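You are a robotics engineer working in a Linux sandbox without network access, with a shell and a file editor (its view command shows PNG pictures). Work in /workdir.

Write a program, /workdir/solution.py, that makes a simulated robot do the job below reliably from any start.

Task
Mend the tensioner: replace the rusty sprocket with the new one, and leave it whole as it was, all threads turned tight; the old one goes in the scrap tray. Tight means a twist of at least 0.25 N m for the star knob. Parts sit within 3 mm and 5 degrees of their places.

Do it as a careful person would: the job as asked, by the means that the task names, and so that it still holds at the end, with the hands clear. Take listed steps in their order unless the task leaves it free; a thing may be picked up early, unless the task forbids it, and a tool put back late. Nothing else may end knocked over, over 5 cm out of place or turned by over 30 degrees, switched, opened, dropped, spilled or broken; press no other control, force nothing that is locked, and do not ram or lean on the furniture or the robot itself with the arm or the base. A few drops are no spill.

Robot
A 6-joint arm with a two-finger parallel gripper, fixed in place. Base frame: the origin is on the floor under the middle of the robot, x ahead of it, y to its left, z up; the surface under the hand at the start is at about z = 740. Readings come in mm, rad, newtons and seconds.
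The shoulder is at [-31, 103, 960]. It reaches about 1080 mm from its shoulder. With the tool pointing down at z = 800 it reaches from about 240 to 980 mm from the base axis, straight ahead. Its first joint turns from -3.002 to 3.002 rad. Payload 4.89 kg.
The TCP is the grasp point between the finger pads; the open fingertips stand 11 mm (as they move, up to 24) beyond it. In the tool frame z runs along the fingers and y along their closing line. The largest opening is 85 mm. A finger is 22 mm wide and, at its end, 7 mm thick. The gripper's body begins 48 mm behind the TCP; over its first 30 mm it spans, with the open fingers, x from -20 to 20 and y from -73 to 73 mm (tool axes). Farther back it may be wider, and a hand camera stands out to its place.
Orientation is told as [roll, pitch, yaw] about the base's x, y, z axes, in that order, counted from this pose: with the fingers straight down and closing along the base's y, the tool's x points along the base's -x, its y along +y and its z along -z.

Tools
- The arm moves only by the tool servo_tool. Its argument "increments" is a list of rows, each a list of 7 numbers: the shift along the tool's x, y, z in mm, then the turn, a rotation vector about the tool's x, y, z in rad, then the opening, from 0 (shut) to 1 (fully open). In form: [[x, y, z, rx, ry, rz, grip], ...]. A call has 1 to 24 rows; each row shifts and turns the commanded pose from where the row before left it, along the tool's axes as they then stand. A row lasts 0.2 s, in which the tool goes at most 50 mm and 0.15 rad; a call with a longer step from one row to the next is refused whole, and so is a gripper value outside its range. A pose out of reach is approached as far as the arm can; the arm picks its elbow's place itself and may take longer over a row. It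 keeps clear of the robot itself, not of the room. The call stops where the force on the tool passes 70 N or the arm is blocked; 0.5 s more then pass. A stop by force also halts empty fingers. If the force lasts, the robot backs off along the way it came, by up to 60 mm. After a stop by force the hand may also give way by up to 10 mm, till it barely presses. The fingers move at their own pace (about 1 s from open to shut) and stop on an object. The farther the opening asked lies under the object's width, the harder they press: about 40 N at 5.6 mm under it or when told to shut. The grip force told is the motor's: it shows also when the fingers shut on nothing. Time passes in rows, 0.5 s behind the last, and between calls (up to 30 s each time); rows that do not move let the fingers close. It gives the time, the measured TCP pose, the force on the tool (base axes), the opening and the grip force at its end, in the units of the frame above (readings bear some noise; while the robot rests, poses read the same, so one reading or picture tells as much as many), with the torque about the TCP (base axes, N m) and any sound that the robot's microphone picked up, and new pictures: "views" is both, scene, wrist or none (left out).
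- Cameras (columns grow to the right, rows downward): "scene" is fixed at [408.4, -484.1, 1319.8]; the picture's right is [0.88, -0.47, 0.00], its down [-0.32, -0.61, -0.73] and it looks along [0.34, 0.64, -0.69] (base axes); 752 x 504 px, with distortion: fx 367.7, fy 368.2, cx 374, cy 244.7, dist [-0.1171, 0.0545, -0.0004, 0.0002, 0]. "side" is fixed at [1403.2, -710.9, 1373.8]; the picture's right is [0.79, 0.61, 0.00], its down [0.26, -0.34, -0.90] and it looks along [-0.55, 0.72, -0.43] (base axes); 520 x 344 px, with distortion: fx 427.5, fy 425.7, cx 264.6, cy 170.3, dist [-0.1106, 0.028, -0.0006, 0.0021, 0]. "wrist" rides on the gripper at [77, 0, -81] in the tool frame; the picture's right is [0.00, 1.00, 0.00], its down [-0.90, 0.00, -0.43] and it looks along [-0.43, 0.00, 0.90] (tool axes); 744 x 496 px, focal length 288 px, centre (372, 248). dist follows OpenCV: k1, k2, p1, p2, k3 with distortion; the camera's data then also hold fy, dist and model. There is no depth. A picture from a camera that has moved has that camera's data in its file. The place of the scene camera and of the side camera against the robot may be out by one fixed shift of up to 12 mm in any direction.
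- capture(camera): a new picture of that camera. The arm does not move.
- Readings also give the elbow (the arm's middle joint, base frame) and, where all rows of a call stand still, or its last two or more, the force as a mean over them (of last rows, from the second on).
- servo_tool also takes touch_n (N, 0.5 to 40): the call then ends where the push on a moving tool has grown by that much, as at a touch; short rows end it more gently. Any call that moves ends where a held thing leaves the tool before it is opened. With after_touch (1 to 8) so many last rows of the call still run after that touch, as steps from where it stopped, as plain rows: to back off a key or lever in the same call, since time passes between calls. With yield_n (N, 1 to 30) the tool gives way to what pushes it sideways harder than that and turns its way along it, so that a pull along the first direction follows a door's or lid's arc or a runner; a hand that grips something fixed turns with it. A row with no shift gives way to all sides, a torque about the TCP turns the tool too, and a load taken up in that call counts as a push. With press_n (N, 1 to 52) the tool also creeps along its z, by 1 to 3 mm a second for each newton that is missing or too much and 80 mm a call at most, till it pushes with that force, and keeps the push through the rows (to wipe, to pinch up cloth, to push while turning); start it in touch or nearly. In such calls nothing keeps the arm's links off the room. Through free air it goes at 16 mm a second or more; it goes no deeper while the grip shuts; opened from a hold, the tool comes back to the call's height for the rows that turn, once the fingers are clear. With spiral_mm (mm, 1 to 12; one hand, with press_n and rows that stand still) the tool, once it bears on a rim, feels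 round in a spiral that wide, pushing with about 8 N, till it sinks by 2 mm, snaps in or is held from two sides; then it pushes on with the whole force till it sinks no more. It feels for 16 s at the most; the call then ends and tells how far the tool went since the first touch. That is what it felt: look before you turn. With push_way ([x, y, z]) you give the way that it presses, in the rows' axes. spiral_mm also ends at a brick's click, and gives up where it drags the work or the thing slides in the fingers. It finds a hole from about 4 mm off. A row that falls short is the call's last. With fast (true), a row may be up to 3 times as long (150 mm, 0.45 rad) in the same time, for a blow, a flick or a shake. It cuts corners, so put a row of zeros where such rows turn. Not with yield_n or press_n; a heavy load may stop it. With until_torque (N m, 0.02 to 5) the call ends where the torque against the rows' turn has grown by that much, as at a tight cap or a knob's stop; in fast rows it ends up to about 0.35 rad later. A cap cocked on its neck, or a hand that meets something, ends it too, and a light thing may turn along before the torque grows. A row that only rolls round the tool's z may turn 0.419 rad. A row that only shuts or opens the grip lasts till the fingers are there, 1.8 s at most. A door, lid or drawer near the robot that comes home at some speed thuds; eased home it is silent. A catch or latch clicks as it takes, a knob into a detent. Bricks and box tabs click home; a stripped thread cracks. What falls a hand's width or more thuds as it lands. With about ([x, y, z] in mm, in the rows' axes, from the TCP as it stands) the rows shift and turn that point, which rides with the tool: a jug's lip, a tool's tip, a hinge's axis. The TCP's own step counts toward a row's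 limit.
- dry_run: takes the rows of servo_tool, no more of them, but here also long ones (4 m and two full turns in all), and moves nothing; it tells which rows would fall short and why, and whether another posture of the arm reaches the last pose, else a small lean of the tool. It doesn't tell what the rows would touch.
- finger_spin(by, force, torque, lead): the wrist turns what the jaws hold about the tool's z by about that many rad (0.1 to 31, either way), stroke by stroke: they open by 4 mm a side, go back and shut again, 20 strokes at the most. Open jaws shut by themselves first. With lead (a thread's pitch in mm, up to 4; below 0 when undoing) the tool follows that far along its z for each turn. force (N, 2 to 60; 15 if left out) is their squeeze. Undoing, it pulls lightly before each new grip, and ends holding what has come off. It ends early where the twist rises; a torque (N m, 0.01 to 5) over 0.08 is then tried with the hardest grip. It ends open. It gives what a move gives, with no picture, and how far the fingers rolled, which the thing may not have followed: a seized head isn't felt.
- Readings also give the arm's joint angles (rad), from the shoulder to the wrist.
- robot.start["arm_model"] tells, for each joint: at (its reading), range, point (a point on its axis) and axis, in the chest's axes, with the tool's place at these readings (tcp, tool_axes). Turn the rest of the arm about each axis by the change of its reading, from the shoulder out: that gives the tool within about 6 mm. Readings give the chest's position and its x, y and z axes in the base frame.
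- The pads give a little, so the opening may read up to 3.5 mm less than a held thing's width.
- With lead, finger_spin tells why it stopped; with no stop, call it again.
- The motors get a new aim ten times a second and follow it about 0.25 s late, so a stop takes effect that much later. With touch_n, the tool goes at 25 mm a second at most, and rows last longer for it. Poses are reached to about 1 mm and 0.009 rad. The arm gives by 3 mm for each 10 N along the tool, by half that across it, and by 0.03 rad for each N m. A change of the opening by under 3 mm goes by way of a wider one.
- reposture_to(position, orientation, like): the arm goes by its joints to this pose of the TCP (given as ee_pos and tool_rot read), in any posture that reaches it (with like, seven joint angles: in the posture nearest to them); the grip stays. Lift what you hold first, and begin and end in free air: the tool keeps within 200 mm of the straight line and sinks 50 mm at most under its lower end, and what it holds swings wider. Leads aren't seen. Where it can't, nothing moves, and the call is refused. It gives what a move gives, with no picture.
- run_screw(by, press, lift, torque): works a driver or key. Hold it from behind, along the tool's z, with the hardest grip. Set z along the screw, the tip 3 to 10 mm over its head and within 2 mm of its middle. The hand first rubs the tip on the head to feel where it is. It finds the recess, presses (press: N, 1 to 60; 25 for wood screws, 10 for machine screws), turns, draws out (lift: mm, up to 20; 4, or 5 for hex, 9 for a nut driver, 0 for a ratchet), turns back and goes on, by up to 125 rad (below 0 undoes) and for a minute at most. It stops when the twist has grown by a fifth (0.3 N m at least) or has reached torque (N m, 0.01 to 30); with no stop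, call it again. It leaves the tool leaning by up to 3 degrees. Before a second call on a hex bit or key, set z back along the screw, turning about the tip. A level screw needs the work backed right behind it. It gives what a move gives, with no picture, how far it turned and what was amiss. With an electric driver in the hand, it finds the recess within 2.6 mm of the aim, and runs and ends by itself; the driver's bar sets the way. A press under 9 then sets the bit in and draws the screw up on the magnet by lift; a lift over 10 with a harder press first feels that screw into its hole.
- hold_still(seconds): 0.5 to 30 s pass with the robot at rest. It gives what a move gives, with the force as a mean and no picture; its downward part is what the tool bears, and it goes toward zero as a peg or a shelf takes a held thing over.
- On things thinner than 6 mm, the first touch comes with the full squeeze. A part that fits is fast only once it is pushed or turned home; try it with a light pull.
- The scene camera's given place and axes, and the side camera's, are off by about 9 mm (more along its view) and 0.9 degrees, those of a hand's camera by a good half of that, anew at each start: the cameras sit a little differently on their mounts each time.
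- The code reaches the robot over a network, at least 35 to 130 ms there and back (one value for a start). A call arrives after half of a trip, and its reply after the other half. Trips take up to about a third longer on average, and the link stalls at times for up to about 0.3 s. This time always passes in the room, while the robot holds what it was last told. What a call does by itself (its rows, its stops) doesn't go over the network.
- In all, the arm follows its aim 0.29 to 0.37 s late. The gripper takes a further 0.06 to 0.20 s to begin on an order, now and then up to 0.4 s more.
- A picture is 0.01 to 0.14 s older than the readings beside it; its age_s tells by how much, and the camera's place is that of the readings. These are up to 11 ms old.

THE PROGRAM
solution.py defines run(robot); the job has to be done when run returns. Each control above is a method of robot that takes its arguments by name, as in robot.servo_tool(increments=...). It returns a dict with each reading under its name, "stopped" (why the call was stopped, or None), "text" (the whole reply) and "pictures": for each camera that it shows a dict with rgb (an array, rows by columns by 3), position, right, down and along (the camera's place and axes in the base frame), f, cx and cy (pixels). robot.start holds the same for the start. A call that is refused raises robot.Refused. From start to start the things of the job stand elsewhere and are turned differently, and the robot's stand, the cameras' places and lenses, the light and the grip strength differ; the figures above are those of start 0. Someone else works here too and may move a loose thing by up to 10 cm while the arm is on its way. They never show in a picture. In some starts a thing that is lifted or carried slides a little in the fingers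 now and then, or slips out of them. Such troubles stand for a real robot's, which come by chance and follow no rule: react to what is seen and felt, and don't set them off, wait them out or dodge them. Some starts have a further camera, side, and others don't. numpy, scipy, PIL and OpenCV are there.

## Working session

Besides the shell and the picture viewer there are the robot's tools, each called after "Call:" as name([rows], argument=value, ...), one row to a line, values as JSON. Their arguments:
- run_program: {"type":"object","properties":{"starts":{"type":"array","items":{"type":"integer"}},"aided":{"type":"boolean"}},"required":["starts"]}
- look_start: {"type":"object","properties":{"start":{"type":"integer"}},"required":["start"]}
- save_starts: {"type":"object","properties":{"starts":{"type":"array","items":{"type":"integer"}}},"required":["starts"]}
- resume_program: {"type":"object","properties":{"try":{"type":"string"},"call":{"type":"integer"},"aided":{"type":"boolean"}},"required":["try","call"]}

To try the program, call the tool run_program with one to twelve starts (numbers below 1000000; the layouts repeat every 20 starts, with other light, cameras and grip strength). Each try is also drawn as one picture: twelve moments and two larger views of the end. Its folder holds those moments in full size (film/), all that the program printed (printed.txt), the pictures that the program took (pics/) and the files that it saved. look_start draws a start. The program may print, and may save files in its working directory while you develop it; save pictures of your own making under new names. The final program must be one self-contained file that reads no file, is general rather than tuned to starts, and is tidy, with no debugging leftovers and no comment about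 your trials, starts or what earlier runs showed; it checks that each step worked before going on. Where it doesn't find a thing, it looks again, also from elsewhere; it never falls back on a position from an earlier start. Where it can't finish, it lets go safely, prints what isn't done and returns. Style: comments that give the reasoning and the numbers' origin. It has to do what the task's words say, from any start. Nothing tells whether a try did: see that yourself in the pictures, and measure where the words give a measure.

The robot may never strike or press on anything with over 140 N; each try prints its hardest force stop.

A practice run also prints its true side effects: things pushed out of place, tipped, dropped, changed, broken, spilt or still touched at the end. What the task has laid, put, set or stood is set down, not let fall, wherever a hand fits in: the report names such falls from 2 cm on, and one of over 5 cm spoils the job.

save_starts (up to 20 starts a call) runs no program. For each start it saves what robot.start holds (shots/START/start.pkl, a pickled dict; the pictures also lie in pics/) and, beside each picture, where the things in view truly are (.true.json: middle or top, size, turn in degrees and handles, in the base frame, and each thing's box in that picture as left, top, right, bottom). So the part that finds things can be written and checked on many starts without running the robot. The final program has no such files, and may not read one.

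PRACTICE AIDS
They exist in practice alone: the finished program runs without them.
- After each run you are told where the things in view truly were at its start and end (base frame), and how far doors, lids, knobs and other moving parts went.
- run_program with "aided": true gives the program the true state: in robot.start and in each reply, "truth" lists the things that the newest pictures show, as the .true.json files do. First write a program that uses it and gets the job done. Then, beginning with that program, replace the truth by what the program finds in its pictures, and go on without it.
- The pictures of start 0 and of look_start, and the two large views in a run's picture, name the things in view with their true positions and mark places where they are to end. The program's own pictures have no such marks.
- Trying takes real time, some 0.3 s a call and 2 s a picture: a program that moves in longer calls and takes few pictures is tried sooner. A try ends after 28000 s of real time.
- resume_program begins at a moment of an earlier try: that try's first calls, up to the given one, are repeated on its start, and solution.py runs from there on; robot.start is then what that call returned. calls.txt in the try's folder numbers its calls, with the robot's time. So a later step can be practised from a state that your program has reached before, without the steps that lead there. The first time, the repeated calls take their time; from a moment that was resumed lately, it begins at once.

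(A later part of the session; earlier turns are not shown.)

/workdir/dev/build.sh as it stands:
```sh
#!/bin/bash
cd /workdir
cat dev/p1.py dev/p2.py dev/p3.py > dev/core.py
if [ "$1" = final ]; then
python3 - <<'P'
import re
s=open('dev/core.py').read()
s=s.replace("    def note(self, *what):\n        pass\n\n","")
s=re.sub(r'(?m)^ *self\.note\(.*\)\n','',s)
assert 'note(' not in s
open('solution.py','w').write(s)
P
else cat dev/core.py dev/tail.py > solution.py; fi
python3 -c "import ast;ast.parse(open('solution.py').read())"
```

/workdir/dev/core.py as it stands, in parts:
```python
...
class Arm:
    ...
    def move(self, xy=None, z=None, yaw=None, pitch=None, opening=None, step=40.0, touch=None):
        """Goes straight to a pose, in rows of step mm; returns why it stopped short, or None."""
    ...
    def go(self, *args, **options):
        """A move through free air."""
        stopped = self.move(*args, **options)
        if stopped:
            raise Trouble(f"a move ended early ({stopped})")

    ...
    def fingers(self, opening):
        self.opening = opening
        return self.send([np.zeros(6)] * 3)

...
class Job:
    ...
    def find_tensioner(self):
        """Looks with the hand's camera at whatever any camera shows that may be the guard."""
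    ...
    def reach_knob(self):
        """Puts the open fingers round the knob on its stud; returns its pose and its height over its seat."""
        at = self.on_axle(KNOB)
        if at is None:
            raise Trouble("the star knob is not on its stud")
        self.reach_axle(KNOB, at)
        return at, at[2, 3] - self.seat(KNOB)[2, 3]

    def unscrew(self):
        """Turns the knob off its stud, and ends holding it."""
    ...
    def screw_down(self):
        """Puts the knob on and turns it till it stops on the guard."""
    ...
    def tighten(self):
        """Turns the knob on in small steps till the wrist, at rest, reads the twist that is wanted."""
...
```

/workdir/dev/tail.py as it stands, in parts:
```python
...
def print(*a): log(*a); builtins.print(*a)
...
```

```bash
cd /workdir; (cat dev/core.py; cat <<'E'

def loosen(job):
    arm = job.arm
    job.reach_knob()
    arm.fingers(0.0)
    out = []
    for _ in range(22):
        arm.move(yaw=arm.aim[5] + 0.01)
        out.append(arm.reading["moment"][2])
    arm.fingers(55.0)
    return out

def run(robot):
    job = Job(robot)
    job.find_tensioner()
    print("as found", loosen(job))
    job.unscrew()
    job.screw_down()
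    job.tighten()
    print("took", job.twist, "loosen", loosen(job))
    job.arm.go(z=job.bench + 200)
E
) > solution.py
```

```text
(no output)
```

Call:
run_program(starts=[2,3,6,9,17], aided=true)

```text
start 2: the program ran to its end; ended at 593 s after 180 calls; force stops 0; side effects: none; picture: runs/024_start2/film.png
truly, at the start (base frame, mm): new sprocket middle [806.0, 184.0, 750.0], turned -29.0 degrees; chain guard middle [668.0, 209.0, 793.0], turned -45.0 degrees; star knob middle [686.0, 191.0, 814.0], turned -45.0 degrees; rusty sprocket middle [686.0, 191.0, 776.0], turned -45.0 degrees; scrap top [728.0, 38.0, 744.0], turned 30.0 degrees; scrap tray middle [728.0, 38.0, 755.0], turned 30.0 degrees
truly, at the end (base frame, mm): new sprocket middle [806.0, 184.0, 750.0], turned -29.0 degrees; chain guard middle [668.0, 209.0, 793.0], turned -45.0 degrees; star knob middle [686.0, 191.0, 814.0], turned -8.0 degrees; rusty sprocket middle [686.0, 191.0, 776.0], turned -45.0 degrees; scrap top [728.0, 38.0, 744.0], turned 30.0 degrees; scrap tray middle [728.0, 38.0, 755.0], turned 30.0 degrees; leaflet middle [986.0, 370.0, 873.0], turned -53.0 degrees
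as found [-0.15, -0.15, -0.11, -0.03, -0.11, -0.11, -0.08, -0.11, -0.06, -0.09, -0.08, -0.05, -0.08, -0.05, -0.09, -0.03, -0.05, -0.04, -0.07, -0.04, -0.1, -0.1]
took 0.49 loosen [-0.22, -0.24, -0.25, -0.12, -0.3, -0.3, -0.02, -0.06, -0.01, -0.11, -0.32, -0.29, -0.25, -0.38, -0.14, -0.22, -0.06, -0.17, -0.31, -0.28, -0.09, -0.17]

start 3: the program ran to its end; ended at 653 s after 212 calls; force stops 0; side effects: none; picture: runs/024_start3/film.png
truly, at the start (base frame, mm): new sprocket middle [387.0, 562.0, 750.0], turned 120.0 degrees; chain guard middle [275.0, 570.0, 793.0], turned 0.0 degrees; star knob middle [300.0, 570.0, 814.0], turned 0.0 degrees; rusty sprocket middle [301.0, 570.0, 776.0], turned 0.0 degrees; scrap top [509.0, 575.0, 744.0], turned -174.0 degrees
truly, at the end (base frame, mm): new sprocket middle [387.0, 562.0, 750.0], turned 120.0 degrees; chain guard middle [275.0, 570.0, 793.0], turned 0.0 degrees; star knob middle [300.0, 570.0, 814.0], turned -20.0 degrees; rusty sprocket middle [301.0, 570.0, 776.0], turned 0.0 degrees; scrap top [509.0, 575.0, 744.0], turned -174.0 degrees; leaflet middle [290.0, 776.0, 873.0], turned 0.0 degrees; scrap tray middle [509.0, 575.0, 755.0], turned -174.0 degrees
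as found [-0.13, -0.1, -0.13, -0.09, -0.11, -0.09, -0.04, -0.06, -0.09, -0.08, -0.06, -0.04, -0.11, -0.08, -0.08, -0.06, -0.05, -0.09, -0.05, -0.06, -0.08, -0.05]
took 0.5 loosen [0.03, -0.43, -0.04, -0.22, -0.46, -0.43, -0.01, -0.06, -0.07, -0.23, -0.14, -0.1, -0.02, -0.34, -0.12, -0.3, 0.02, -0.07, 0.01, 0.09, 0.01, -0.15]

start 6: the program ran to its end; ended at 591 s after 178 calls; force stops 0; side effects: none; picture: runs/024_start6/film.png
truly, at the start (base frame, mm): new sprocket middle [612.0, -282.0, 750.0], turned -31.0 degrees; chain guard middle [520.0, -275.0, 793.0], turned -90.0 degrees; star knob middle [520.0, -300.0, 814.0], turned -90.0 degrees; rusty sprocket middle [520.0, -300.0, 776.0], turned -90.0 degrees; scrap top [550.0, -560.0, 744.0], turned -90.0 degrees
truly, at the end (base frame, mm): new sprocket middle [612.0, -282.0, 750.0], turned -31.0 degrees; chain guard middle [520.0, -275.0, 793.0], turned -90.0 degrees; star knob middle [520.0, -300.0, 814.0], turned 133.0 degrees; rusty sprocket middle [520.0, -300.0, 776.0], turned -90.0 degrees; scrap top [550.0, -560.0, 744.0], turned -90.0 degrees; leaflet middle [784.0, -365.0, 873.0], turned -89.0 degrees; scrap tray middle [550.0, -560.0, 755.0], turned -90.0 degrees
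as found [-0.15, -0.1, -0.12, -0.12, -0.11, -0.11, -0.09, -0.06, -0.11, -0.07, -0.1, -0.07, -0.04, -0.09, -0.05, -0.04, -0.1, -0.07, -0.06, -0.1, -0.06, -0.06]
took 0.46 loosen [-0.2, -0.28, -0.4, -0.44, -0.19, -0.08, -0.13, -0.42, -0.31, -0.05, -0.38, -0.31, -0.09, -0.05, -0.31, -0.22, -0.06, -0.04, -0.19, -0.26, -0.17, -0.24]

start 9: the program ran to its end; ended at 613 s after 186 calls; force stops 0; side effects: none; picture: runs/024_start9/film.png
truly, at the start (base frame, mm): new sprocket middle [537.0, -398.0, 750.0], turned -41.0 degrees; chain guard middle [620.0, -275.0, 793.0], turned -90.0 degrees; star knob middle [620.0, -300.0, 814.0], turned -90.0 degrees; rusty sprocket middle [620.0, -300.0, 776.0], turned -90.0 degrees; scrap top [650.0, -560.0, 744.0], turned -90.0 degrees
truly, at the end (base frame, mm): new sprocket middle [537.0, -398.0, 750.0], turned -41.0 degrees; chain guard middle [620.0, -275.0, 793.0], turned -90.0 degrees; star knob middle [620.0, -300.0, 814.0], turned 114.0 degrees; rusty sprocket middle [620.0, -300.0, 776.0], turned -90.0 degrees; scrap top [650.0, -560.0, 744.0], turned -90.0 degrees; leaflet middle [872.0, -369.0, 873.0], turned -99.0 degrees; scrap tray middle [650.0, -560.0, 755.0], turned -90.0 degrees
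as found [-0.05, -0.11, -0.09, -0.13, -0.09, -0.12, -0.09, -0.05, -0.09, -0.11, -0.08, -0.09, -0.09, -0.07, -0.07, -0.07, -0.07, -0.06, -0.08, -0.05, -0.05, -0.09]
took 0.51 loosen [-0.28, -0.35, -0.12, -0.25, -0.07, -0.16, -0.14, -0.23, -0.35, -0.41, -0.29, -0.27, -0.27, -0.27, -0.29, -0.32, -0.31, -0.3, -0.27, -0.24, -0.23, -0.22]

start 17: the program ran to its end; ended at 591 s after 189 calls; force stops 0; side effects: none; picture: runs/024_start17/film.png
truly, at the start (base frame, mm): new sprocket middle [510.0, -373.0, 750.0], turned -113.0 degrees; chain guard middle [670.0, -325.0, 793.0], turned -90.0 degrees; star knob middle [670.0, -350.0, 814.0], turned -90.0 degrees; rusty sprocket middle [670.0, -351.0, 776.0], turned -90.0 degrees; scrap top [595.0, -540.0, 744.0], turned -130.0 degrees
truly, at the end (base frame, mm): new sprocket middle [510.0, -373.0, 750.0], turned -113.0 degrees; chain guard middle [670.0, -325.0, 793.0], turned -90.0 degrees; star knob middle [670.0, -350.0, 814.0], turned -54.0 degrees; rusty sprocket middle [670.0, -351.0, 776.0], turned -90.0 degrees; scrap top [595.0, -540.0, 744.0], turned -130.0 degrees; scrap tray middle [595.0, -540.0, 755.0], turned -130.0 degrees; leaflet middle [981.0, -406.0, 873.0], turned -89.0 degrees
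as found [-0.1, -0.1, -0.07, -0.08, -0.09, -0.12, -0.07, -0.08, -0.05, -0.11, -0.07, -0.07, -0.09, -0.08, -0.03, -0.06, -0.08, -0.04, -0.06, -0.04, -0.09, -0.09]
took 0.65 loosen [-0.12, -0.14, -0.25, -0.49, -0.43, -0.2, -0.15, -0.36, -0.47, -0.22, -0.25, -0.17, -0.37, -0.32, -0.31, -0.3, -0.09, -0.17, -0.17, -0.18, -0.21, -0.29]
```

```bash
cd /workdir; grep -il "crack" runs/02*/log.txt runs/02*/calls.txt runs/016*/log.txt | head; grep -ho "sound[^']*" runs/022*/log.txt | sort | uniq -c | head; dev/build.sh final; sed -n 640,1010p solution.py
```

```text
    def settle(self, xy, z, yaw=None, within=0.3):
        """Poses are reached to 1 mm but read to 0.1 mm, so the error is fed back a few times."""
        yaw = self.aim[5] if yaw is None else yaw
        for _ in range(7):
            self.go(xy, z, yaw, step=15)
            error = self.state - self.aim
            tilted = np.abs(error[3:]) > 0.006
            if np.hypot(*error[:2]) < within and np.abs(error[3:]).max() < 0.012:
                return
            self.aim = self.aim + error * np.r_[0.6, 0.6, 0.3, 0.5 * tilted]

    def lower(self, z, touch=5.0):
        """Goes down gently till something is touched, at most to z; tells whether something was."""
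        return self.move(z=z, step=3, touch=touch) is not None

    def fingers(self, opening):
        self.opening = opening
        return self.send([np.zeros(6)] * 3)

    def spin(self, **options):
        self.reading = self.robot.finger_spin(**options)
        self.aim = self.state
        self.opening = 0.0 if self.reading["grip_force"] > 5 else self.reading["gripper_width"]
        return self.reading["stopped"]

    def feel_in(self):
        """Lets a part that bears on a rim feel round for its hole."""
        self.send([np.zeros(6)] * 5, press_n=10, spiral_mm=4)
        self.aim = self.state


# ---------------------------------------------------------------- the job

BENCH_GUESS = 740.0  # from the robot's description; measured once the tensioner is found
NEAR, FAR = 450.0, 960.0  # the hand's radius: nearer, the elbow may meet the robot's own body
TRAVEL = 130.0       # the empty hand's TCP over the bench: its tips then clear the knob by 17 mm
SLIDE = 13.0         # the pads overlap a part by no more, so it cannot slide farther and stay held
CARRY = STUD_TOP + SLIDE + 2  # a carried part's foot over the bench
GAP = 16.0           # the fingers open by this much more than a part's width
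TIGHT = 0.42         # N m: well over the 0.25 asked, under the 0.6 at which the pads slip


def at_radius(xy, least, most):
    radius = np.hypot(*xy[:2])
    return np.asarray(xy[:2]) * np.clip(radius, least, most) / radius


class Job:
    def __init__(self, robot):
        self.robot, self.arm = robot, Arm(robot)
        self.bench = BENCH_GUESS
        self.frame = None    # the tensioner's frame, on the bench under the axle
        self.ahead = 0.0     # the hand's usual yaw: across the tensioner, its camera on the robot's side
        self.stack = {OLD, COLLAR, GUARD, KNOB}  # what is, or may be, on the axle
        self.seen = {}       # where the loose things last were
        self.held = None     # the part in the hand
        self.grasp = None    # its pose in the tool's frame
        self.width = 0.0     # its width between the pads
        self.spots = []      # free places for it
        self.twist = 0.0     # what the knob took

    # ------------------------------------------------------------ getting about

    @property
    def axle(self):
        return self.frame[:2, 3]

    def beside(self, along, ahead):
        """A place by its distances from the axle: along the tensioner, and across it away from the robot."""
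        return self.axle + along * self.frame[:2, 0] + ahead * heading(self.ahead)

    def seat(self, part):
        """The part's pose when it is mounted."""
        return self.frame @ pose([-GUARD_HOLES[0] if part is GUARD else 0.0, 0.0, part.seat])

    def travel(self, xy, z, yaw, opening=FULL_OPENING):
        """Up, across and down, so that the empty hand passes over all that is on the bench."""
        arm, safe = self.arm, self.bench + TRAVEL
        if arm.aim[2] < safe - 1:
            arm.go(z=safe, step=20)
        arm.go(xy, max(z, safe), yaw, 0.0, opening)
        if z < safe:
            arm.go(z=z, step=20)

    def overlook(self, xy, height=200.0):
        """A picture from above with xy in the middle of what the fingers leave free.

        The hand stays on the near side of the instruction card, which leans behind the tensioner.
        """
        forward = heading(self.ahead)
        spot = xy[:2] + 20 * forward
        spot = spot - max(0.0, (spot - self.axle) @ forward - 130) * forward
        self.travel(at_radius(spot, NEAR, FAR - 80), self.bench + height, self.ahead)
        return self.arm.look()

    def obstacles(self, but):
        """What stands on the bench, as boxes: pose of the foot, half length, half width, height."""
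        boxes = [(self.frame @ pose([-36, 0, 0]), 80, 40, 10),    # the base plate
                 (self.frame @ pose([-34, 0, 0]), 56, 22, 20),    # the slide
                 (self.frame @ pose([-118, 0, 0]), 37, 17, 42),   # the adjusting bolt and its bracket
                 (self.frame @ pose([-70, 0, 0]), 9, 9, 70),      # the pin
                 (self.frame, 7, 7, STUD_TOP)]
        for part, at in [(part, self.seat(part)) for part in self.stack] + list(self.seen.items()):
            if part is TRAY:
                walls = [upright((TRAY_HALF - 3) * heading(t), 0, t) for t in np.arange(4) * np.pi / 2]
                boxes += [(at @ wall, 3, TRAY_HALF, TRAY_RIM) for wall in walls]
            elif part not in but:
                boxes.append((at, *part.half, part.height))
        return boxes

    def clearance(self, points, *but):
        return min(np.linalg.norm(np.maximum(np.abs(apply(inverse(box), points)) - size, 0), axis=-1).min()
                   for box, *size in self.obstacles(but))

    def hand_room(self, part, tips, opening):
        """The least gap between the hand and anything but the part; tips is its pose at the fingertips."""
        half = opening / 2
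        # The hand's half widths in x and y at some heights over its fingertips; the last is its camera.
        levels = [(0, 11, half + 7), (20, 11, half + 13), (38, 19, half + 24), (60, 20, 68), (75, 20, 73), (95, 90, 30)]
        points = [(sx * x, sy * y, z) for z, x, y in levels for sx in (-1, 1) for sy in np.linspace(-1, 1, 9)]
        return self.clearance(apply(tips, points), part)

    def room(self, part, at, yaw):
        """That gap when the hand is about to grip the part upright at this pose."""
        return self.hand_room(part, upright(at[:2, 3], at[2, 3] + part.tips, yaw), part.width + GAP)

    def grip_yaw(self, part, at):
        """Of the yaws that grip the part, the one nearest to the usual that leaves the hand room."""
        period = part.period or np.pi / 12
        base = wrap(yaw_of(at) - self.ahead, period) if part.period else 0.0
        turns = [t for t in base + period * np.arange(-7, 8) if abs(t) < 1.75]
        wrist = wrap(self.ahead - bearing(at[:2, 3]))  # its joint should stay near the middle of its range
        return self.ahead + max(turns, key=lambda t: min(self.room(part, at, self.ahead + t), 15)
                                - 2 * abs(t) - 0.5 * abs(t + wrist))

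    def stays_put(self, part, at):
        """Looks again from 70 mm aside. A drawing on the card is off the level, and so seems to move."""
        arm = self.arm
        aside = heading(arm.aim[5] + np.pi / 2)
        aside = aside * np.copysign(70, aside @ (at[:2, 3] - arm.aim[:2]))
        arm.go(at_radius(arm.aim[:2] + aside, NEAR, FAR - 60))
        again, share = refine(part, arm.look(), at)
        return share > 0.45 and distance(again[:2, 3], at[:2, 3]) < 4

    # ------------------------------------------------------------ finding the tensioner

    def find_tensioner(self):
        """Looks with the hand's camera at whatever any camera shows that may be the guard."""
        arm, level, height = self.arm, self.bench + GUARD.seat, self.bench + 290
        views = [View(picture, camera_pose(picture)) for name, picture in self.robot.start["pictures"].items()
                 if name != "wrist"] + [arm.look()]
        hints = [at[:2, 3] for view in views for at in box_guesses(GUARD, view, level)[:3]]
        hints = [xy for xy in hints if NEAR < np.hypot(*xy) < FAR]
        # Hints on which several cameras agree come first; the card shows yellow guards too.
        hints = sorted(hints, key=lambda xy: np.hypot(*xy) - 1000 * sum(distance(xy, o) < 70 for o in hints))
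        for hint in hints + [650 * heading(t) for t in (0, -0.6, -1.2, 0.6, 1.2)]:
            # Till the tensioner is sure, the hand stays high and near the robot, and only leans to look.
            for angle in np.linspace(bearing(arm.aim), bearing(hint), 5)[1:-1]:
                if abs(bearing(hint) - angle) > 0.3:
                    arm.move(520 * heading(angle), height, angle, 0.0)
            spot = 520 * heading(bearing(hint))
            lean = np.arctan2(np.hypot(*hint) - 440, 330) - 0.35  # the camera itself leans by 0.45 rad
            if arm.move(spot, height, bearing(hint), -max(lean, 0), FULL_OPENING):
                continue
            view = arm.look()
            for guess in box_guesses(GUARD, view, level)[:3]:
                guard, share = refine(GUARD, view, guess, 10.0, (10, 6, 3, 2))
                if (share > 0.5 and NEAR < np.hypot(*guard[:2, 3]) < FAR and self.stays_put(GUARD, guard)
                        and self.measure(facing_axle(view, guard))):
                    return
        raise Trouble("the tensioner is nowhere to be seen")

    def measure(self, guard):
        """Fits guard, knob and the hand camera's mount together, to pictures from all round.

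        The mount is given to some 5 mm only, and the parts' holes leave less than 1 mm of play.
        """
        arm = self.arm
        across = np.copysign(np.pi / 2, heading(yaw_of(guard) + np.pi / 2) @ guard[:2, 3])
        middle, views = apply(guard, [10, 0, 0])[:2], []
        # Turn, height, lean and stand-off. Turning shows the mount's offset across the tool, leaning
        # that along it; no edge lies along the pixel rows, where it would snap to them.
        for turned, height, lean, back in ((0.2, 200, 0, 20), (1.75, 135, 0, 0), (0.8, 150, -0.45, 30),
                                           (-0.25, 130, 0, -10), (-0.9, 170, 0.35, -70), (-1.75, 135, 0, 0)):
            yaw = yaw_of(guard) + across + turned
            arm.go(middle - back * heading(yaw), self.bench + height, yaw, lean)
            views.append(arm.look())
        mount_play = [6, 6, 6, 0.012, 0.012, 0.012]
        guard, = fit([(GUARD.shape, guard, [15, 15, 10, 0, 0, 0.1])], views, (24, 16, 10, 6, 3), mount_play)
        on_guard = guard @ pose([GUARD_HOLES[0], 0, GUARD.height])
        knobs = [refine(KNOB, views[3], nudged(on_guard, [0, 0, 0, 0, 0, t]), 1.0, (3, 2))
                 for t in np.arange(3) * KNOB.period / 3]
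        knob = max(knobs, key=lambda f: f[1])[0]
        guard, knob = fit([(GUARD.shape, guard, [3, 3, 3, 0, 0, 0.05]), (KNOB.shape, knob, [3, 3, 3, 0, 0, 0.2])],
                          views, (3, 2, 2), mount_play)
        for part, at in ((GUARD, guard), (KNOB, knob)):
            if np.median([support(part.shape, at, view) for view in views]) < 0.6:
                return False
        arm.mount = views[0].mount
        self.bench = guard[2, 3] - GUARD.seat
        self.frame = upright(knob[:2, 3], self.bench, yaw_of(guard))
        self.ahead = yaw_of(guard) + across
        return True

    # ------------------------------------------------------------ finding loose things

    def sightings(self, part, view, centre, half):
        """The poses near centre at which this picture shows the part, on the bench or in the tray."""
        found = []
        for level in (0.0, TRAY_FLOOR) if part is OLD else (0.0,):
            for at in detect(part, view, centre, self.bench + level, half):
                # No part is inside another, but a falling one may have knocked the light collar away.
                if part is TRAY or (self.clearance(at[:3, 3], part, COLLAR) > 1 and self.in_tray(at) == (level > 0)):
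                    found.append(at)
        return found

    def in_tray(self, at):
        return TRAY in self.seen and np.abs(apply(inverse(self.seen[TRAY]), at[:3, 3])[:2]).max() < TRAY_HALF - 8

    def places_to_look(self, part):
        """Where a loose thing last was, then all over the bench near the tensioner."""
        around = ((80, 60), (80, -130), (-180, -130), (-180, 60), (300, 60), (300, -130), (-50, -320))
        return ([self.seen[part][:2, 3]] if part in self.seen else []) + [self.beside(*place) for place in around]

    def find(self, part):
        for xy in self.places_to_look(part):
            for at in self.sightings(part, self.overlook(xy), xy, 220):
                known = part in self.seen and distance(at[:2, 3], self.seen[part][:2, 3]) < 5
                if part is TRAY or known or self.stays_put(part, at):
                    self.seen[part] = at
                    return at
        raise Trouble(f"the {part.name} is not in sight")

    def free_spots(self, part):
        """Poses with bare bench around part and hand, nearest to the axle first, and away from the card."""
        along = self.frame[:2, 0]
        for place in ((-20, -110), (-200, -110), (180, -110), (-20, -200)):
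            centre = self.beside(*place)
            rgb, valid, places = self.overlook(centre, 230).plan("rgb", centre, self.bench, 240, 2.0)
            light = cv2.GaussianBlur(rgb.mean(axis=2), (0, 0), 0.8)
            steps = cv2.morphologyEx(light, cv2.MORPH_GRADIENT, np.ones((3, 3))) > 0.16
            tinted = cv2.blur(np.ptp(rgb, axis=2), (3, 3)) > 0.15 * light
            bare = np.pad(valid & ~steps & ~tinted & (light > 0.5), 1)
            gap = 2.0 * cv2.distanceTransform(bare.astype(np.uint8), cv2.DIST_L2, 5)[1:-1, 1:-1]
            # An oblong part needs that gap at both its ends as well.
            ends = (part.half[0] - part.half[1]) * np.outer((-1, 0, 1), along) / 2.0
            gap = np.min([cv2.warpAffine(gap, np.c_[np.eye(2), end], gap.shape[::-1]) for end in ends], axis=0)
            spots = []
            for xy in sorted(places[::4, ::4][gap[::4, ::4] > part.half[1] + 38], key=lambda xy: distance(xy, self.axle)):
                at = upright(xy, self.bench, yaw_of(self.frame))
                if (NEAR < np.hypot(*xy) < FAR - 100 and (xy - self.axle) @ heading(self.ahead) < 0
                        and all(distance(xy, spot[:2, 3]) > 80 for spot in spots) and len(spots) < 3
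                        and self.room(part, at, self.grip_yaw(part, at)) > 20):
                    spots.append(at)
            if spots:
                return spots
        raise Trouble(f"there is no free place for the {part.name}")

    # ------------------------------------------------------------ gripping and carrying

    def grip_height(self, part, at):
        return at[2, 3] + part.tips + tip_reach(part.width)

    def surround(self, part, at, yaw):
        """Lowers the open fingers round the part."""
        self.arm.settle(at[:2, 3], self.arm.aim[2], yaw, within=0.6)
        if self.arm.lower(self.grip_height(part, at), touch=8):
            raise Trouble(f"the fingers met something on their way down to the {part.name}")

    def grip(self, part, at):
        """Shuts the fingers on the part, which is at this pose, and notes how it sits in them."""
        self.arm.fingers(0.0)
        if abs(self.arm.reading["gripper_width"] - part.width) > 4.5:
            self.arm.fingers(part.width + GAP)
            raise Trouble(f"the fingers did not find the {part.name}")
        self.held, self.grasp, self.width = part, inverse(self.arm.tool) @ at, part.width
        self.grasp[1, 3] = 0.0  # the fingers centre it
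        self.seen.pop(part, None)
        self.stack.discard(part)

    def see_grasp(self):
        """Measures anew how the held knob or guard sits in the fingers: it may have slid down or tipped."""
        view, part = self.arm.look(), self.held
        at = self.foot()
        at = max((nudged(at, [0, 0, -down, 0, 0, t]) for down in np.arange(-3, SLIDE, 1.5)
                  for t in (np.arange(6) * KNOB.period / 6 if part is KNOB else [0])),
                 key=lambda at: support(part.shape, at, view))
        level = pose(at[:3, 3], view.tool[:3, :3])
        shape = [Carried(edge, inverse(level) @ at) for edge in part.shape]
        play = [1, 0.3, 2, 0, 0.01, 0.1] if part is KNOB else [2, 0.3, 3, 0, 0.05, 0.02]
        moved, = fit([(shape, level, play)], [view], (5, 3, 2, 2))
        if support(shape, moved, view) > 0.6:
            self.grasp = inverse(view.tool) @ moved @ inverse(level) @ at

    def foot(self):
        """The held part's pose in the base frame."""
        return self.arm.tool @ self.grasp

    def hand_for(self, at, yaw):
        """The TCP's place at which the held part has the place of at, with the hand at this yaw."""
        return at[:3, 3] - turn(yaw * UP) @ FINGERS_DOWN @ self.grasp[:3, 3]

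    def check_hold(self):
        part = self.held
        if not self.arm.holds(self.width):
            self.arm.fingers(self.width + GAP)
            self.held, self.seen[part] = None, upright(self.arm.state[:2], self.bench)
            if distance(self.arm.state, self.axle) < 40:
                self.stack.add(part)
            raise Trouble(f"the {part.name} has left the fingers")

    def carry(self, **goal):
        stopped = self.arm.move(**goal)
        self.check_hold()
        if stopped:
            raise Trouble(f"the {self.held.name} is in the way of something")

    def bring_over(self, at, yaw):
        """Lifts the held part over the stud's height and takes it across to above at."""
        place = self.hand_for(upright(at[:2, 3], self.bench + CARRY), yaw)
        if self.arm.aim[2] < place[2] - 1:
            self.carry(z=place[2], step=6, touch=30)
        self.carry(xy=place, z=place[2], yaw=yaw, step=25)

    def let_go(self):
        self.arm.fingers(self.arm.reading["gripper_width"] + GAP)
        self.held = None
        self.arm.go(z=self.bench + TRAVEL, step=12)

    def set_down(self, at, yaw):
        """Lowers the held part till it touches the level of at, and lets it go there."""
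        part = self.held
        self.bring_over(at, yaw)
        self.arm.lower(self.hand_for(at, yaw)[2] - 6, touch=4)
        self.check_hold()
        if not -5 < self.foot()[2, 3] - at[2, 3] < SLIDE:
            raise Trouble(f"the {part.name} does not come to rest where it should")
        self.seen[part] = upright(self.foot()[:2, 3], at[2, 3], yaw_of(self.foot()))
        self.let_go()

    def pick_up(self, part):
        """Grips a loose part. It is looked at from close by last of all, as it may have been moved."""
        at = self.find(part)
        for _ in range(4):
            yaw = self.grip_yaw(part, at)
            self.travel(at[:2, 3], self.grip_height(part, at) + 36, yaw, part.width + GAP)
            near = [now for now in self.sightings(part, self.arm.look(), at[:2, 3], 40)
                    if distance(now[:2, 3], at[:2, 3]) < 4]
            if near:
                at = near[0]
                self.surround(part, at, yaw + wrap(yaw_of(at) - yaw, part.period) if part.period else yaw)
                return self.grip(part, at)
            at = self.find(part)
        raise Trouble(f"the {part.name} is not where it was seen")

    # ------------------------------------------------------------ parts that have fallen

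    def fallen_poses(self, part, views, centre, half):
        """The poses near centre in which the pictures show the part lying on something, best first."""
        fits = [refine_fallen(part, shape, views, at) for level in (0, 18, 38, 60)  # up to the guard's top
                for shape, at in fallen_guesses(part, views[0], centre, self.bench + level, half)]
        poses = []
        for at, share in sorted(fits, key=lambda f: -f[1]):
            middle = apply(at, [0, 0, part.height / 2])
            over, gap = middle[2] - self.bench, self.clearance(middle, part, COLLAR)
            if share > 0.7 and gap > 2 and over > part.height / 2 - 7 and min(over, gap) < 28:
                poses.append(at)
        return poses

    def find_fallen(self, part):
```

```bash
cd /workdir && ls && wc -l solution.py dev/p1.py dev/p2.py dev/p3.py && cat dev/build.sh && sed -n 1,330p solution.py
```

```text
dev
pics
runs
shots
solution.py
start0
v
  1300 solution.py
   322 dev/p1.py
   347 dev/p2.py
   642 dev/p3.py
  2611 total
#!/bin/bash
cd /workdir
cat dev/p1.py dev/p2.py dev/p3.py > dev/core.py
if [ "$1" = final ]; then
python3 - <<'P'
import re
s=open('dev/core.py').read()
s=s.replace("    def note(self, *what):\n        pass\n\n","")
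s=re.sub(r'(?m)^ *self\.note\(.*\)\n','',s)
assert 'note(' not in s
open('solution.py','w').write(s)
P
else cat dev/core.py dev/tail.py > solution.py; fi
python3 -c "import ast;ast.parse(open('solution.py').read())"
"""Replaces the rusty sprocket of a chain tensioner with the new one.

From the top, the axle carries a star knob, a chain guard, a spacer collar and the sprocket. The
first three are set down on free bench, the rusty sprocket in the scrap tray. Then the new sprocket,
collar and guard go on, and the knob is turned till the wrist reads that it is tight.

Things are found by fitting their edges to the hand camera's pictures. Every step checks its result
by sight or touch, and is tried again from what is then seen, so a part that has been moved or has
slipped from the fingers is fetched from where it lies. Units are mm, rad, N and N m.
"""

from contextlib import suppress
from dataclasses import dataclass
from functools import partial

import cv2
import numpy as np
from scipy.ndimage import gaussian_filter1d
from scipy.optimize import least_squares
from scipy.spatial.transform import Rotation

UP = np.array([0.0, 0.0, 1.0])
FINGERS_DOWN = np.diag([-1.0, 1.0, -1.0])  # the tool's axes at roll = pitch = yaw = 0
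FULL_OPENING = 85.0


# ---------------------------------------------------------------- poses (4 x 4 matrices)

def turn(vector):
    return Rotation.from_rotvec(vector).as_matrix()


def pose(place, axes=np.eye(3)):
    matrix = np.eye(4)
    matrix[:3, :3], matrix[:3, 3] = axes, place
    return matrix


def upright(xy, z, yaw=0.0):
    return pose([xy[0], xy[1], z], turn(yaw * UP))


def nudged(matrix, change):
    """The pose shifted by change[:3] and turned by change[3:], both in its own axes."""
    return matrix @ pose(change[:3], turn(change[3:]))


def apply(matrix, points):
    return np.asarray(points, float) @ matrix[:3, :3].T + matrix[:3, 3]


def inverse(matrix):
    return np.linalg.inv(matrix)


def yaw_of(matrix):
    return np.arctan2(matrix[1, 0], matrix[0, 0])


def tilt_of(matrix):
    return np.arccos(np.clip(matrix[2, 2], -1, 1))


def heading(angle):
    return np.array([np.cos(angle), np.sin(angle)])


def bearing(xy):
    return np.arctan2(xy[1], xy[0])


def wrap(angle, period=2 * np.pi):
    return (angle + period / 2) % period - period / 2


def distance(a, b):
    """Distance on the floor plan."""
    return float(np.hypot(a[0] - b[0], a[1] - b[1]))


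def tool_pose(reply):
    axes = Rotation.from_euler("xyz", reply["tool_rot"]).as_matrix() @ FINGERS_DOWN
    return pose(reply["ee_pos"], axes)


def camera_pose(picture):
    axes = np.array([picture["right"], picture["down"], picture["along"]], float).T
    return pose(picture["position"], Rotation.from_matrix(axes).as_matrix())


def tip_reach(opening):
    """How far the fingertips stand beyond the TCP.

    They swing on a 57 mm link, which gives the stated 11 mm when open and 24 mm when shut.
    """
    return np.sqrt(56.85 ** 2 - (opening / 2 - 5.44) ** 2) - 32.1


# ---------------------------------------------------------------- pictures

class View:
    """One picture as a pinhole camera, with colours scaled so that the grey bench reads 1."""

    def __init__(self, picture, mount, tool=np.eye(4), opening=None):
        rgb, self.f = picture["rgb"], picture["f"]
        self.centre = np.array([picture["cx"], picture["cy"]])
        if picture.get("dist") is not None:
            given, ideal = (np.array([[self.f, 0, self.centre[0]], [0, fy, self.centre[1]], [0, 0, 1]])
                            for fy in (picture.get("fy", self.f), self.f))
            rgb = cv2.undistort(rgb, given, np.array(picture["dist"], float), None, ideal)
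        rgb = rgb.astype(np.float32)
        self.mount, self.tool, self.opening = mount, tool, opening
        self.size = np.array(rgb.shape[1::-1])
        sample = rgb[::4, ::4].reshape(-1, 3)
        grey = sample[np.ptp(sample, axis=1) < 0.3 * sample.max(axis=1)]
        grey = grey[grey.sum(axis=1) >= 0.6 * np.percentile(grey.sum(axis=1), 90)]
        self.rgb = rgb / np.median(grey, axis=0)
        r, g, b = cv2.split(self.rgb)
        self.channels = {"light": (r + g + b) / 3, "dark": 1 - np.maximum(np.maximum(r, g), b),
                         "yellow": np.minimum(r, g) - b, "red": r - np.maximum(g, b)}
        self.hand = self.hand_mask()

    @property
    def camera(self):
        return self.tool @ self.mount

    def project(self, points, mount=None):
        local = apply(inverse(self.camera if mount is None else self.tool @ mount), points)
        return local[..., :2] / np.maximum(local[..., 2:], 1.0) * self.f + self.centre

    def on_plane(self, pixels, z):
        """Where the rays through these pixels meet the level z (far away if they never do)."""
        rays = np.c_[(np.reshape(pixels, (-1, 2)) - self.centre) / self.f, np.ones(np.size(pixels) // 2)]
        rays, eye = rays @ self.camera[:3, :3].T, self.camera[:3, 3]
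        return eye + rays * ((z - eye[2]) / np.minimum(rays[:, 2], -1e-3))[:, None]

    def hand_mask(self):
        """The pixels that the gripper covers: its pads, finger links and palm as padded boxes."""
        mask = np.zeros(self.size[::-1], np.uint8)
        if self.opening is None:
            return mask
        half, tip = self.opening / 2, tip_reach(self.opening)
        # Each piece joins two rectangles, given as (z, half width in x, inner y, outer y).
        pieces = [((tip + 1.5, 12.5, half - 1, half + 9), (tip - 36, 14, half - 1, half + 20)),
                  ((tip - 37, 19, half - 1, half + 24), (-62, 19, min(half, 12) - 3, 72)),
                  ((-52, 21, 0, 42), (-64, 38, 0, 42))]
        for side in (-1, 1):
            for piece in pieces:
                corners = [(sx * x, side * y, z) for z, x, *ys in piece for y in ys for sx in (-1, 1)]
                pixels = np.clip(self.project(apply(self.tool, corners)), -3000, 3000)
                cv2.fillConvexPoly(mask, cv2.convexHull(pixels.astype(np.int32)), 1)
        return mask

    def inside(self, pixels):
        return np.all((pixels > 3) & (pixels < self.size - 4), axis=-1)

    def clear(self, pixels):
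        """Which of these pixels lie in the picture and off the gripper."""
        index = np.clip(np.round(pixels), 0, self.size - 1).astype(int)
        return self.inside(pixels) & (self.hand[index[..., 1], index[..., 0]] == 0)

    def sample(self, channel, pixels):
        image = self.rgb if channel == "rgb" else self.channels[channel]
        grid = (pixels[None] if pixels.ndim == 2 else pixels).astype(np.float32)
        values = cv2.remap(image, grid[..., 0], grid[..., 1], cv2.INTER_LINEAR, borderMode=cv2.BORDER_REPLICATE)
        return values[0] if pixels.ndim == 2 else values

    def plan(self, channel, centre, z, half, step):
        """The level z seen from straight above: values, which of them are valid, and their places."""
        ticks = np.arange(-half, half + step / 2, step)
        x, y = np.meshgrid(centre[0] + ticks, centre[1] + ticks)
        points = np.dstack([x, y, np.full_like(x, z)])
        pixels = self.project(points)
        return self.sample(channel, pixels), self.clear(pixels), points[..., :2]

    def patches(self, colour):
        """Outlines (pixels) of the yellow or red patches."""
        hue = cv2.cvtColor(self.rgb, cv2.COLOR_RGB2HSV)[..., 0]
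        right_hue = np.abs(wrap(hue - {"yellow": 52, "red": 0}[colour], 360)) < 14
        strong = self.channels[colour] > np.maximum(0.12, 0.35 * self.rgb.max(axis=2))
        mask = cv2.morphologyEx((right_hue & strong).astype(np.uint8), cv2.MORPH_CLOSE, np.ones((3, 3)))
        contours, _ = cv2.findContours(mask, cv2.RETR_EXTERNAL, cv2.CHAIN_APPROX_NONE)
        return [c[:, 0].astype(float) for c in contours if cv2.contourArea(c) > 30]

    def edges_near(self, channel, sign, pixels, normals, reach):
        """The steepest step within reach along each normal, and its slope (bench brightness a pixel).

        sign is -1 if the channel falls along the normal, 1 if it rises, 0 if it may do either.
        """
        ticks = np.arange(-reach - 1.5, reach + 1.51, 0.25)
        profile = self.sample(channel, pixels[:, None] + ticks[None, :, None] * normals[:, None])
        slope = 4 * gaussian_filter1d(profile, 2.5, axis=1, order=1, mode="nearest")
        slope = slope * sign if sign else np.abs(slope)
        peak = np.zeros_like(slope)
        peak[:, 1:-1] = np.where((slope[:, 1:-1] >= slope[:, 2:]) & (slope[:, 1:-1] > slope[:, :-2]),
                                 slope[:, 1:-1], 0)
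        best = np.argmax((peak * np.exp(-0.5 * (ticks / reach) ** 2))[:, 2:-2], axis=1) + 2
        rows = np.arange(len(best))
        before, at, after = (slope[rows, best + k] for k in (-1, 0, 1))
        fine = np.clip(0.5 * (before - after) / np.minimum(before - 2 * at + after, -1e-9), -1, 1)
        return pixels + normals * (ticks[best] + 0.25 * fine)[:, None], peak[rows, best]


# ---------------------------------------------------------------- shapes and their fit to pictures

def circle(radius, z, count=60):
    angles = np.linspace(0, 2 * np.pi, count, endpoint=False)
    return np.c_[radius * np.cos(angles), radius * np.sin(angles), np.full(count, z)]


class Rim:
    """A round edge on a part's upper side; sign tells how the channel changes outward across it."""

    def __init__(self, radius, z, sign, least, channel="light"):
        self.radius, self.z, self.sign, self.least, self.channel = radius, z, sign, least, channel
        self.points = circle(radius, z)

    def visible(self, view, at):
        pixels = view.project(apply(at, self.points))
        along = np.roll(pixels, -1, axis=0) - np.roll(pixels, 1, axis=0)
        normals = np.c_[along[:, 1], -along[:, 0]] / (np.linalg.norm(along, axis=1)[:, None] + 1e-9)
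        return self.points, normals * np.sign(np.sum(normals * (pixels - pixels.mean(axis=0))))


class Outline:
    """The silhouette of a one-coloured solid, lofted through closed sections of equal point count."""

    sign = -1

    def __init__(self, sections, channel, least):
        self.sections, self.channel, self.least = np.array(sections), channel, least
        self.points = self.sections.reshape(-1, 3)

    def visible(self, view, at):
        fine = 4  # the solid is drawn at four times the picture's resolution
        pixels = np.clip(view.project(apply(at, self.sections)), -100, view.size + 100)
        pixels = (pixels - np.floor(pixels.min(axis=(0, 1))) + 4) * fine
        corners = np.round(pixels * 16).astype(np.int32)
        drawn = np.zeros((pixels.max(axis=(0, 1))[::-1] + 4 * fine).astype(int), np.uint8)
        walls = [quad for a, b in zip(corners, corners[1:])
                 for quad in np.stack([a, np.roll(a, 1, axis=0), np.roll(b, 1, axis=0), b], axis=1)]
        for face in [*corners, *walls]:
            cv2.fillPoly(drawn, [face], 1, shift=4)
        depth = cv2.distanceTransform(drawn, cv2.DIST_L2, 3)
        soft = cv2.GaussianBlur(drawn.astype(np.float32), (0, 0), fine)
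        x, y = np.round(pixels.reshape(-1, 2)).astype(int).T
        outward = np.c_[soft[y, x - 1] - soft[y, x + 1], soft[y - 1, x] - soft[y + 1, x]]
        steep = np.linalg.norm(outward, axis=1)
        keep = (depth[y, x] < 1.5) & (steep > 0.12)
        return self.points[keep], outward[keep] / steep[keep, None]


def match(shape, at, view, reach):
    """For each edge of a shape: its points in sight, their normals, the steps found, which are real."""
    matches = []
    for edge in shape:
        points, normals = edge.visible(view, at)
        placed = apply(at, points)
        pixels = view.project(placed)
        seen = view.clear(pixels)
        if view.opening is not None and edge.channel != "dark":
            # The camera sits between the fingers' planes, so they hide nothing that is between them.
            local = apply(inverse(view.tool), placed)
            seen |= view.inside(pixels) & (np.abs(local[:, 1]) < view.opening / 2 + 0.5) & (local[:, 0] > -75)
        if seen.any():
            found, slope = view.edges_near(edge.channel, edge.sign, pixels[seen], normals[seen], reach)
            matches.append((points[seen], normals[seen], found, slope > edge.least))
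    return matches


def support(shape, at, view):
    """The share of the shape's edge points in sight that have a real step within a pixel."""
    hits = [real & (np.linalg.norm(view.project(apply(at, points)) - found, axis=1) < 1.0)
            for points, _, found, real in match(shape, at, view, 1.5)]
    return float(np.sum([h.sum() for h in hits]) / max(sum(map(len, hits)), 50))


def fit(items, views, reaches, mount_play=None):
    """Moves each (shape, pose, play) of items till its edges lie on those of the views.

    play holds the likely size of the pose's six errors (mm, rad), 0 for those that are known.
    With mount_play the hand camera's mount is fitted too, and put into the views.
    """
    plays = np.array([play for _, _, play in items] + [mount_play or [0] * 6], float)
    loose, mount = plays > 0, views[0].mount

    def unpack(x):
        changes = np.zeros_like(plays)
        changes[loose] = x * plays[loose]
        return [nudged(item[1], c) for item, c in zip(items, changes)], nudged(mount, changes[-1])

    def misfit(x, pairs):
        poses, new_mount = unpack(x)
        gaps = [np.sum((view.project(apply(poses[k], points), new_mount) - found) * normals, axis=1)
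                for view, k, points, normals, found in pairs]
        return np.concatenate(gaps + [0.3 * x])  # an edge is good to about 0.3 pixels

    x = np.zeros(loose.sum())
    poses = unpack(x)[0]
    for reach in reaches:
        pairs = [(view, k, points[real], normals[real], found[real])
                 for view in views for k, item in enumerate(items)
                 for points, normals, found, real in match(item[0], poses[k], view, reach)]
        x = least_squares(misfit, x, args=(pairs,), loss="cauchy", f_scale=max(reach / 5, 0.4), max_nfev=25).x
        poses, new_mount = unpack(x)
        for view in views:
            view.mount = new_mount
    return poses


class Carried:
    """An edge of a part, given in a frame of the hand's choosing."""

    def __init__(self, edge, offset):
        self.edge, self.offset = edge, offset
        self.channel, self.sign, self.least = edge.channel, edge.sign, edge.least

    def visible(self, view, at):
        points, normals = self.edge.visible(view, at @ self.offset)
        return apply(self.offset, points), normals


# ---------------------------------------------------------------- the parts
# Sizes are measured off the parts, in mm. A part's origin is under its middle; heights of the
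# tensioner are above the bench, and its own frame has x from the guard's pin toward the axle.

STUD_TOP = 75.5      # the axle ends in an M10 stud
PITCH = 1.5          # of M10
THREAD = 8.5         # how far over its seat the knob stands when its thread begins to take
GUARD_HOLES = (25.0, -45.0)  # along the guard: for the axle, for the pin
```

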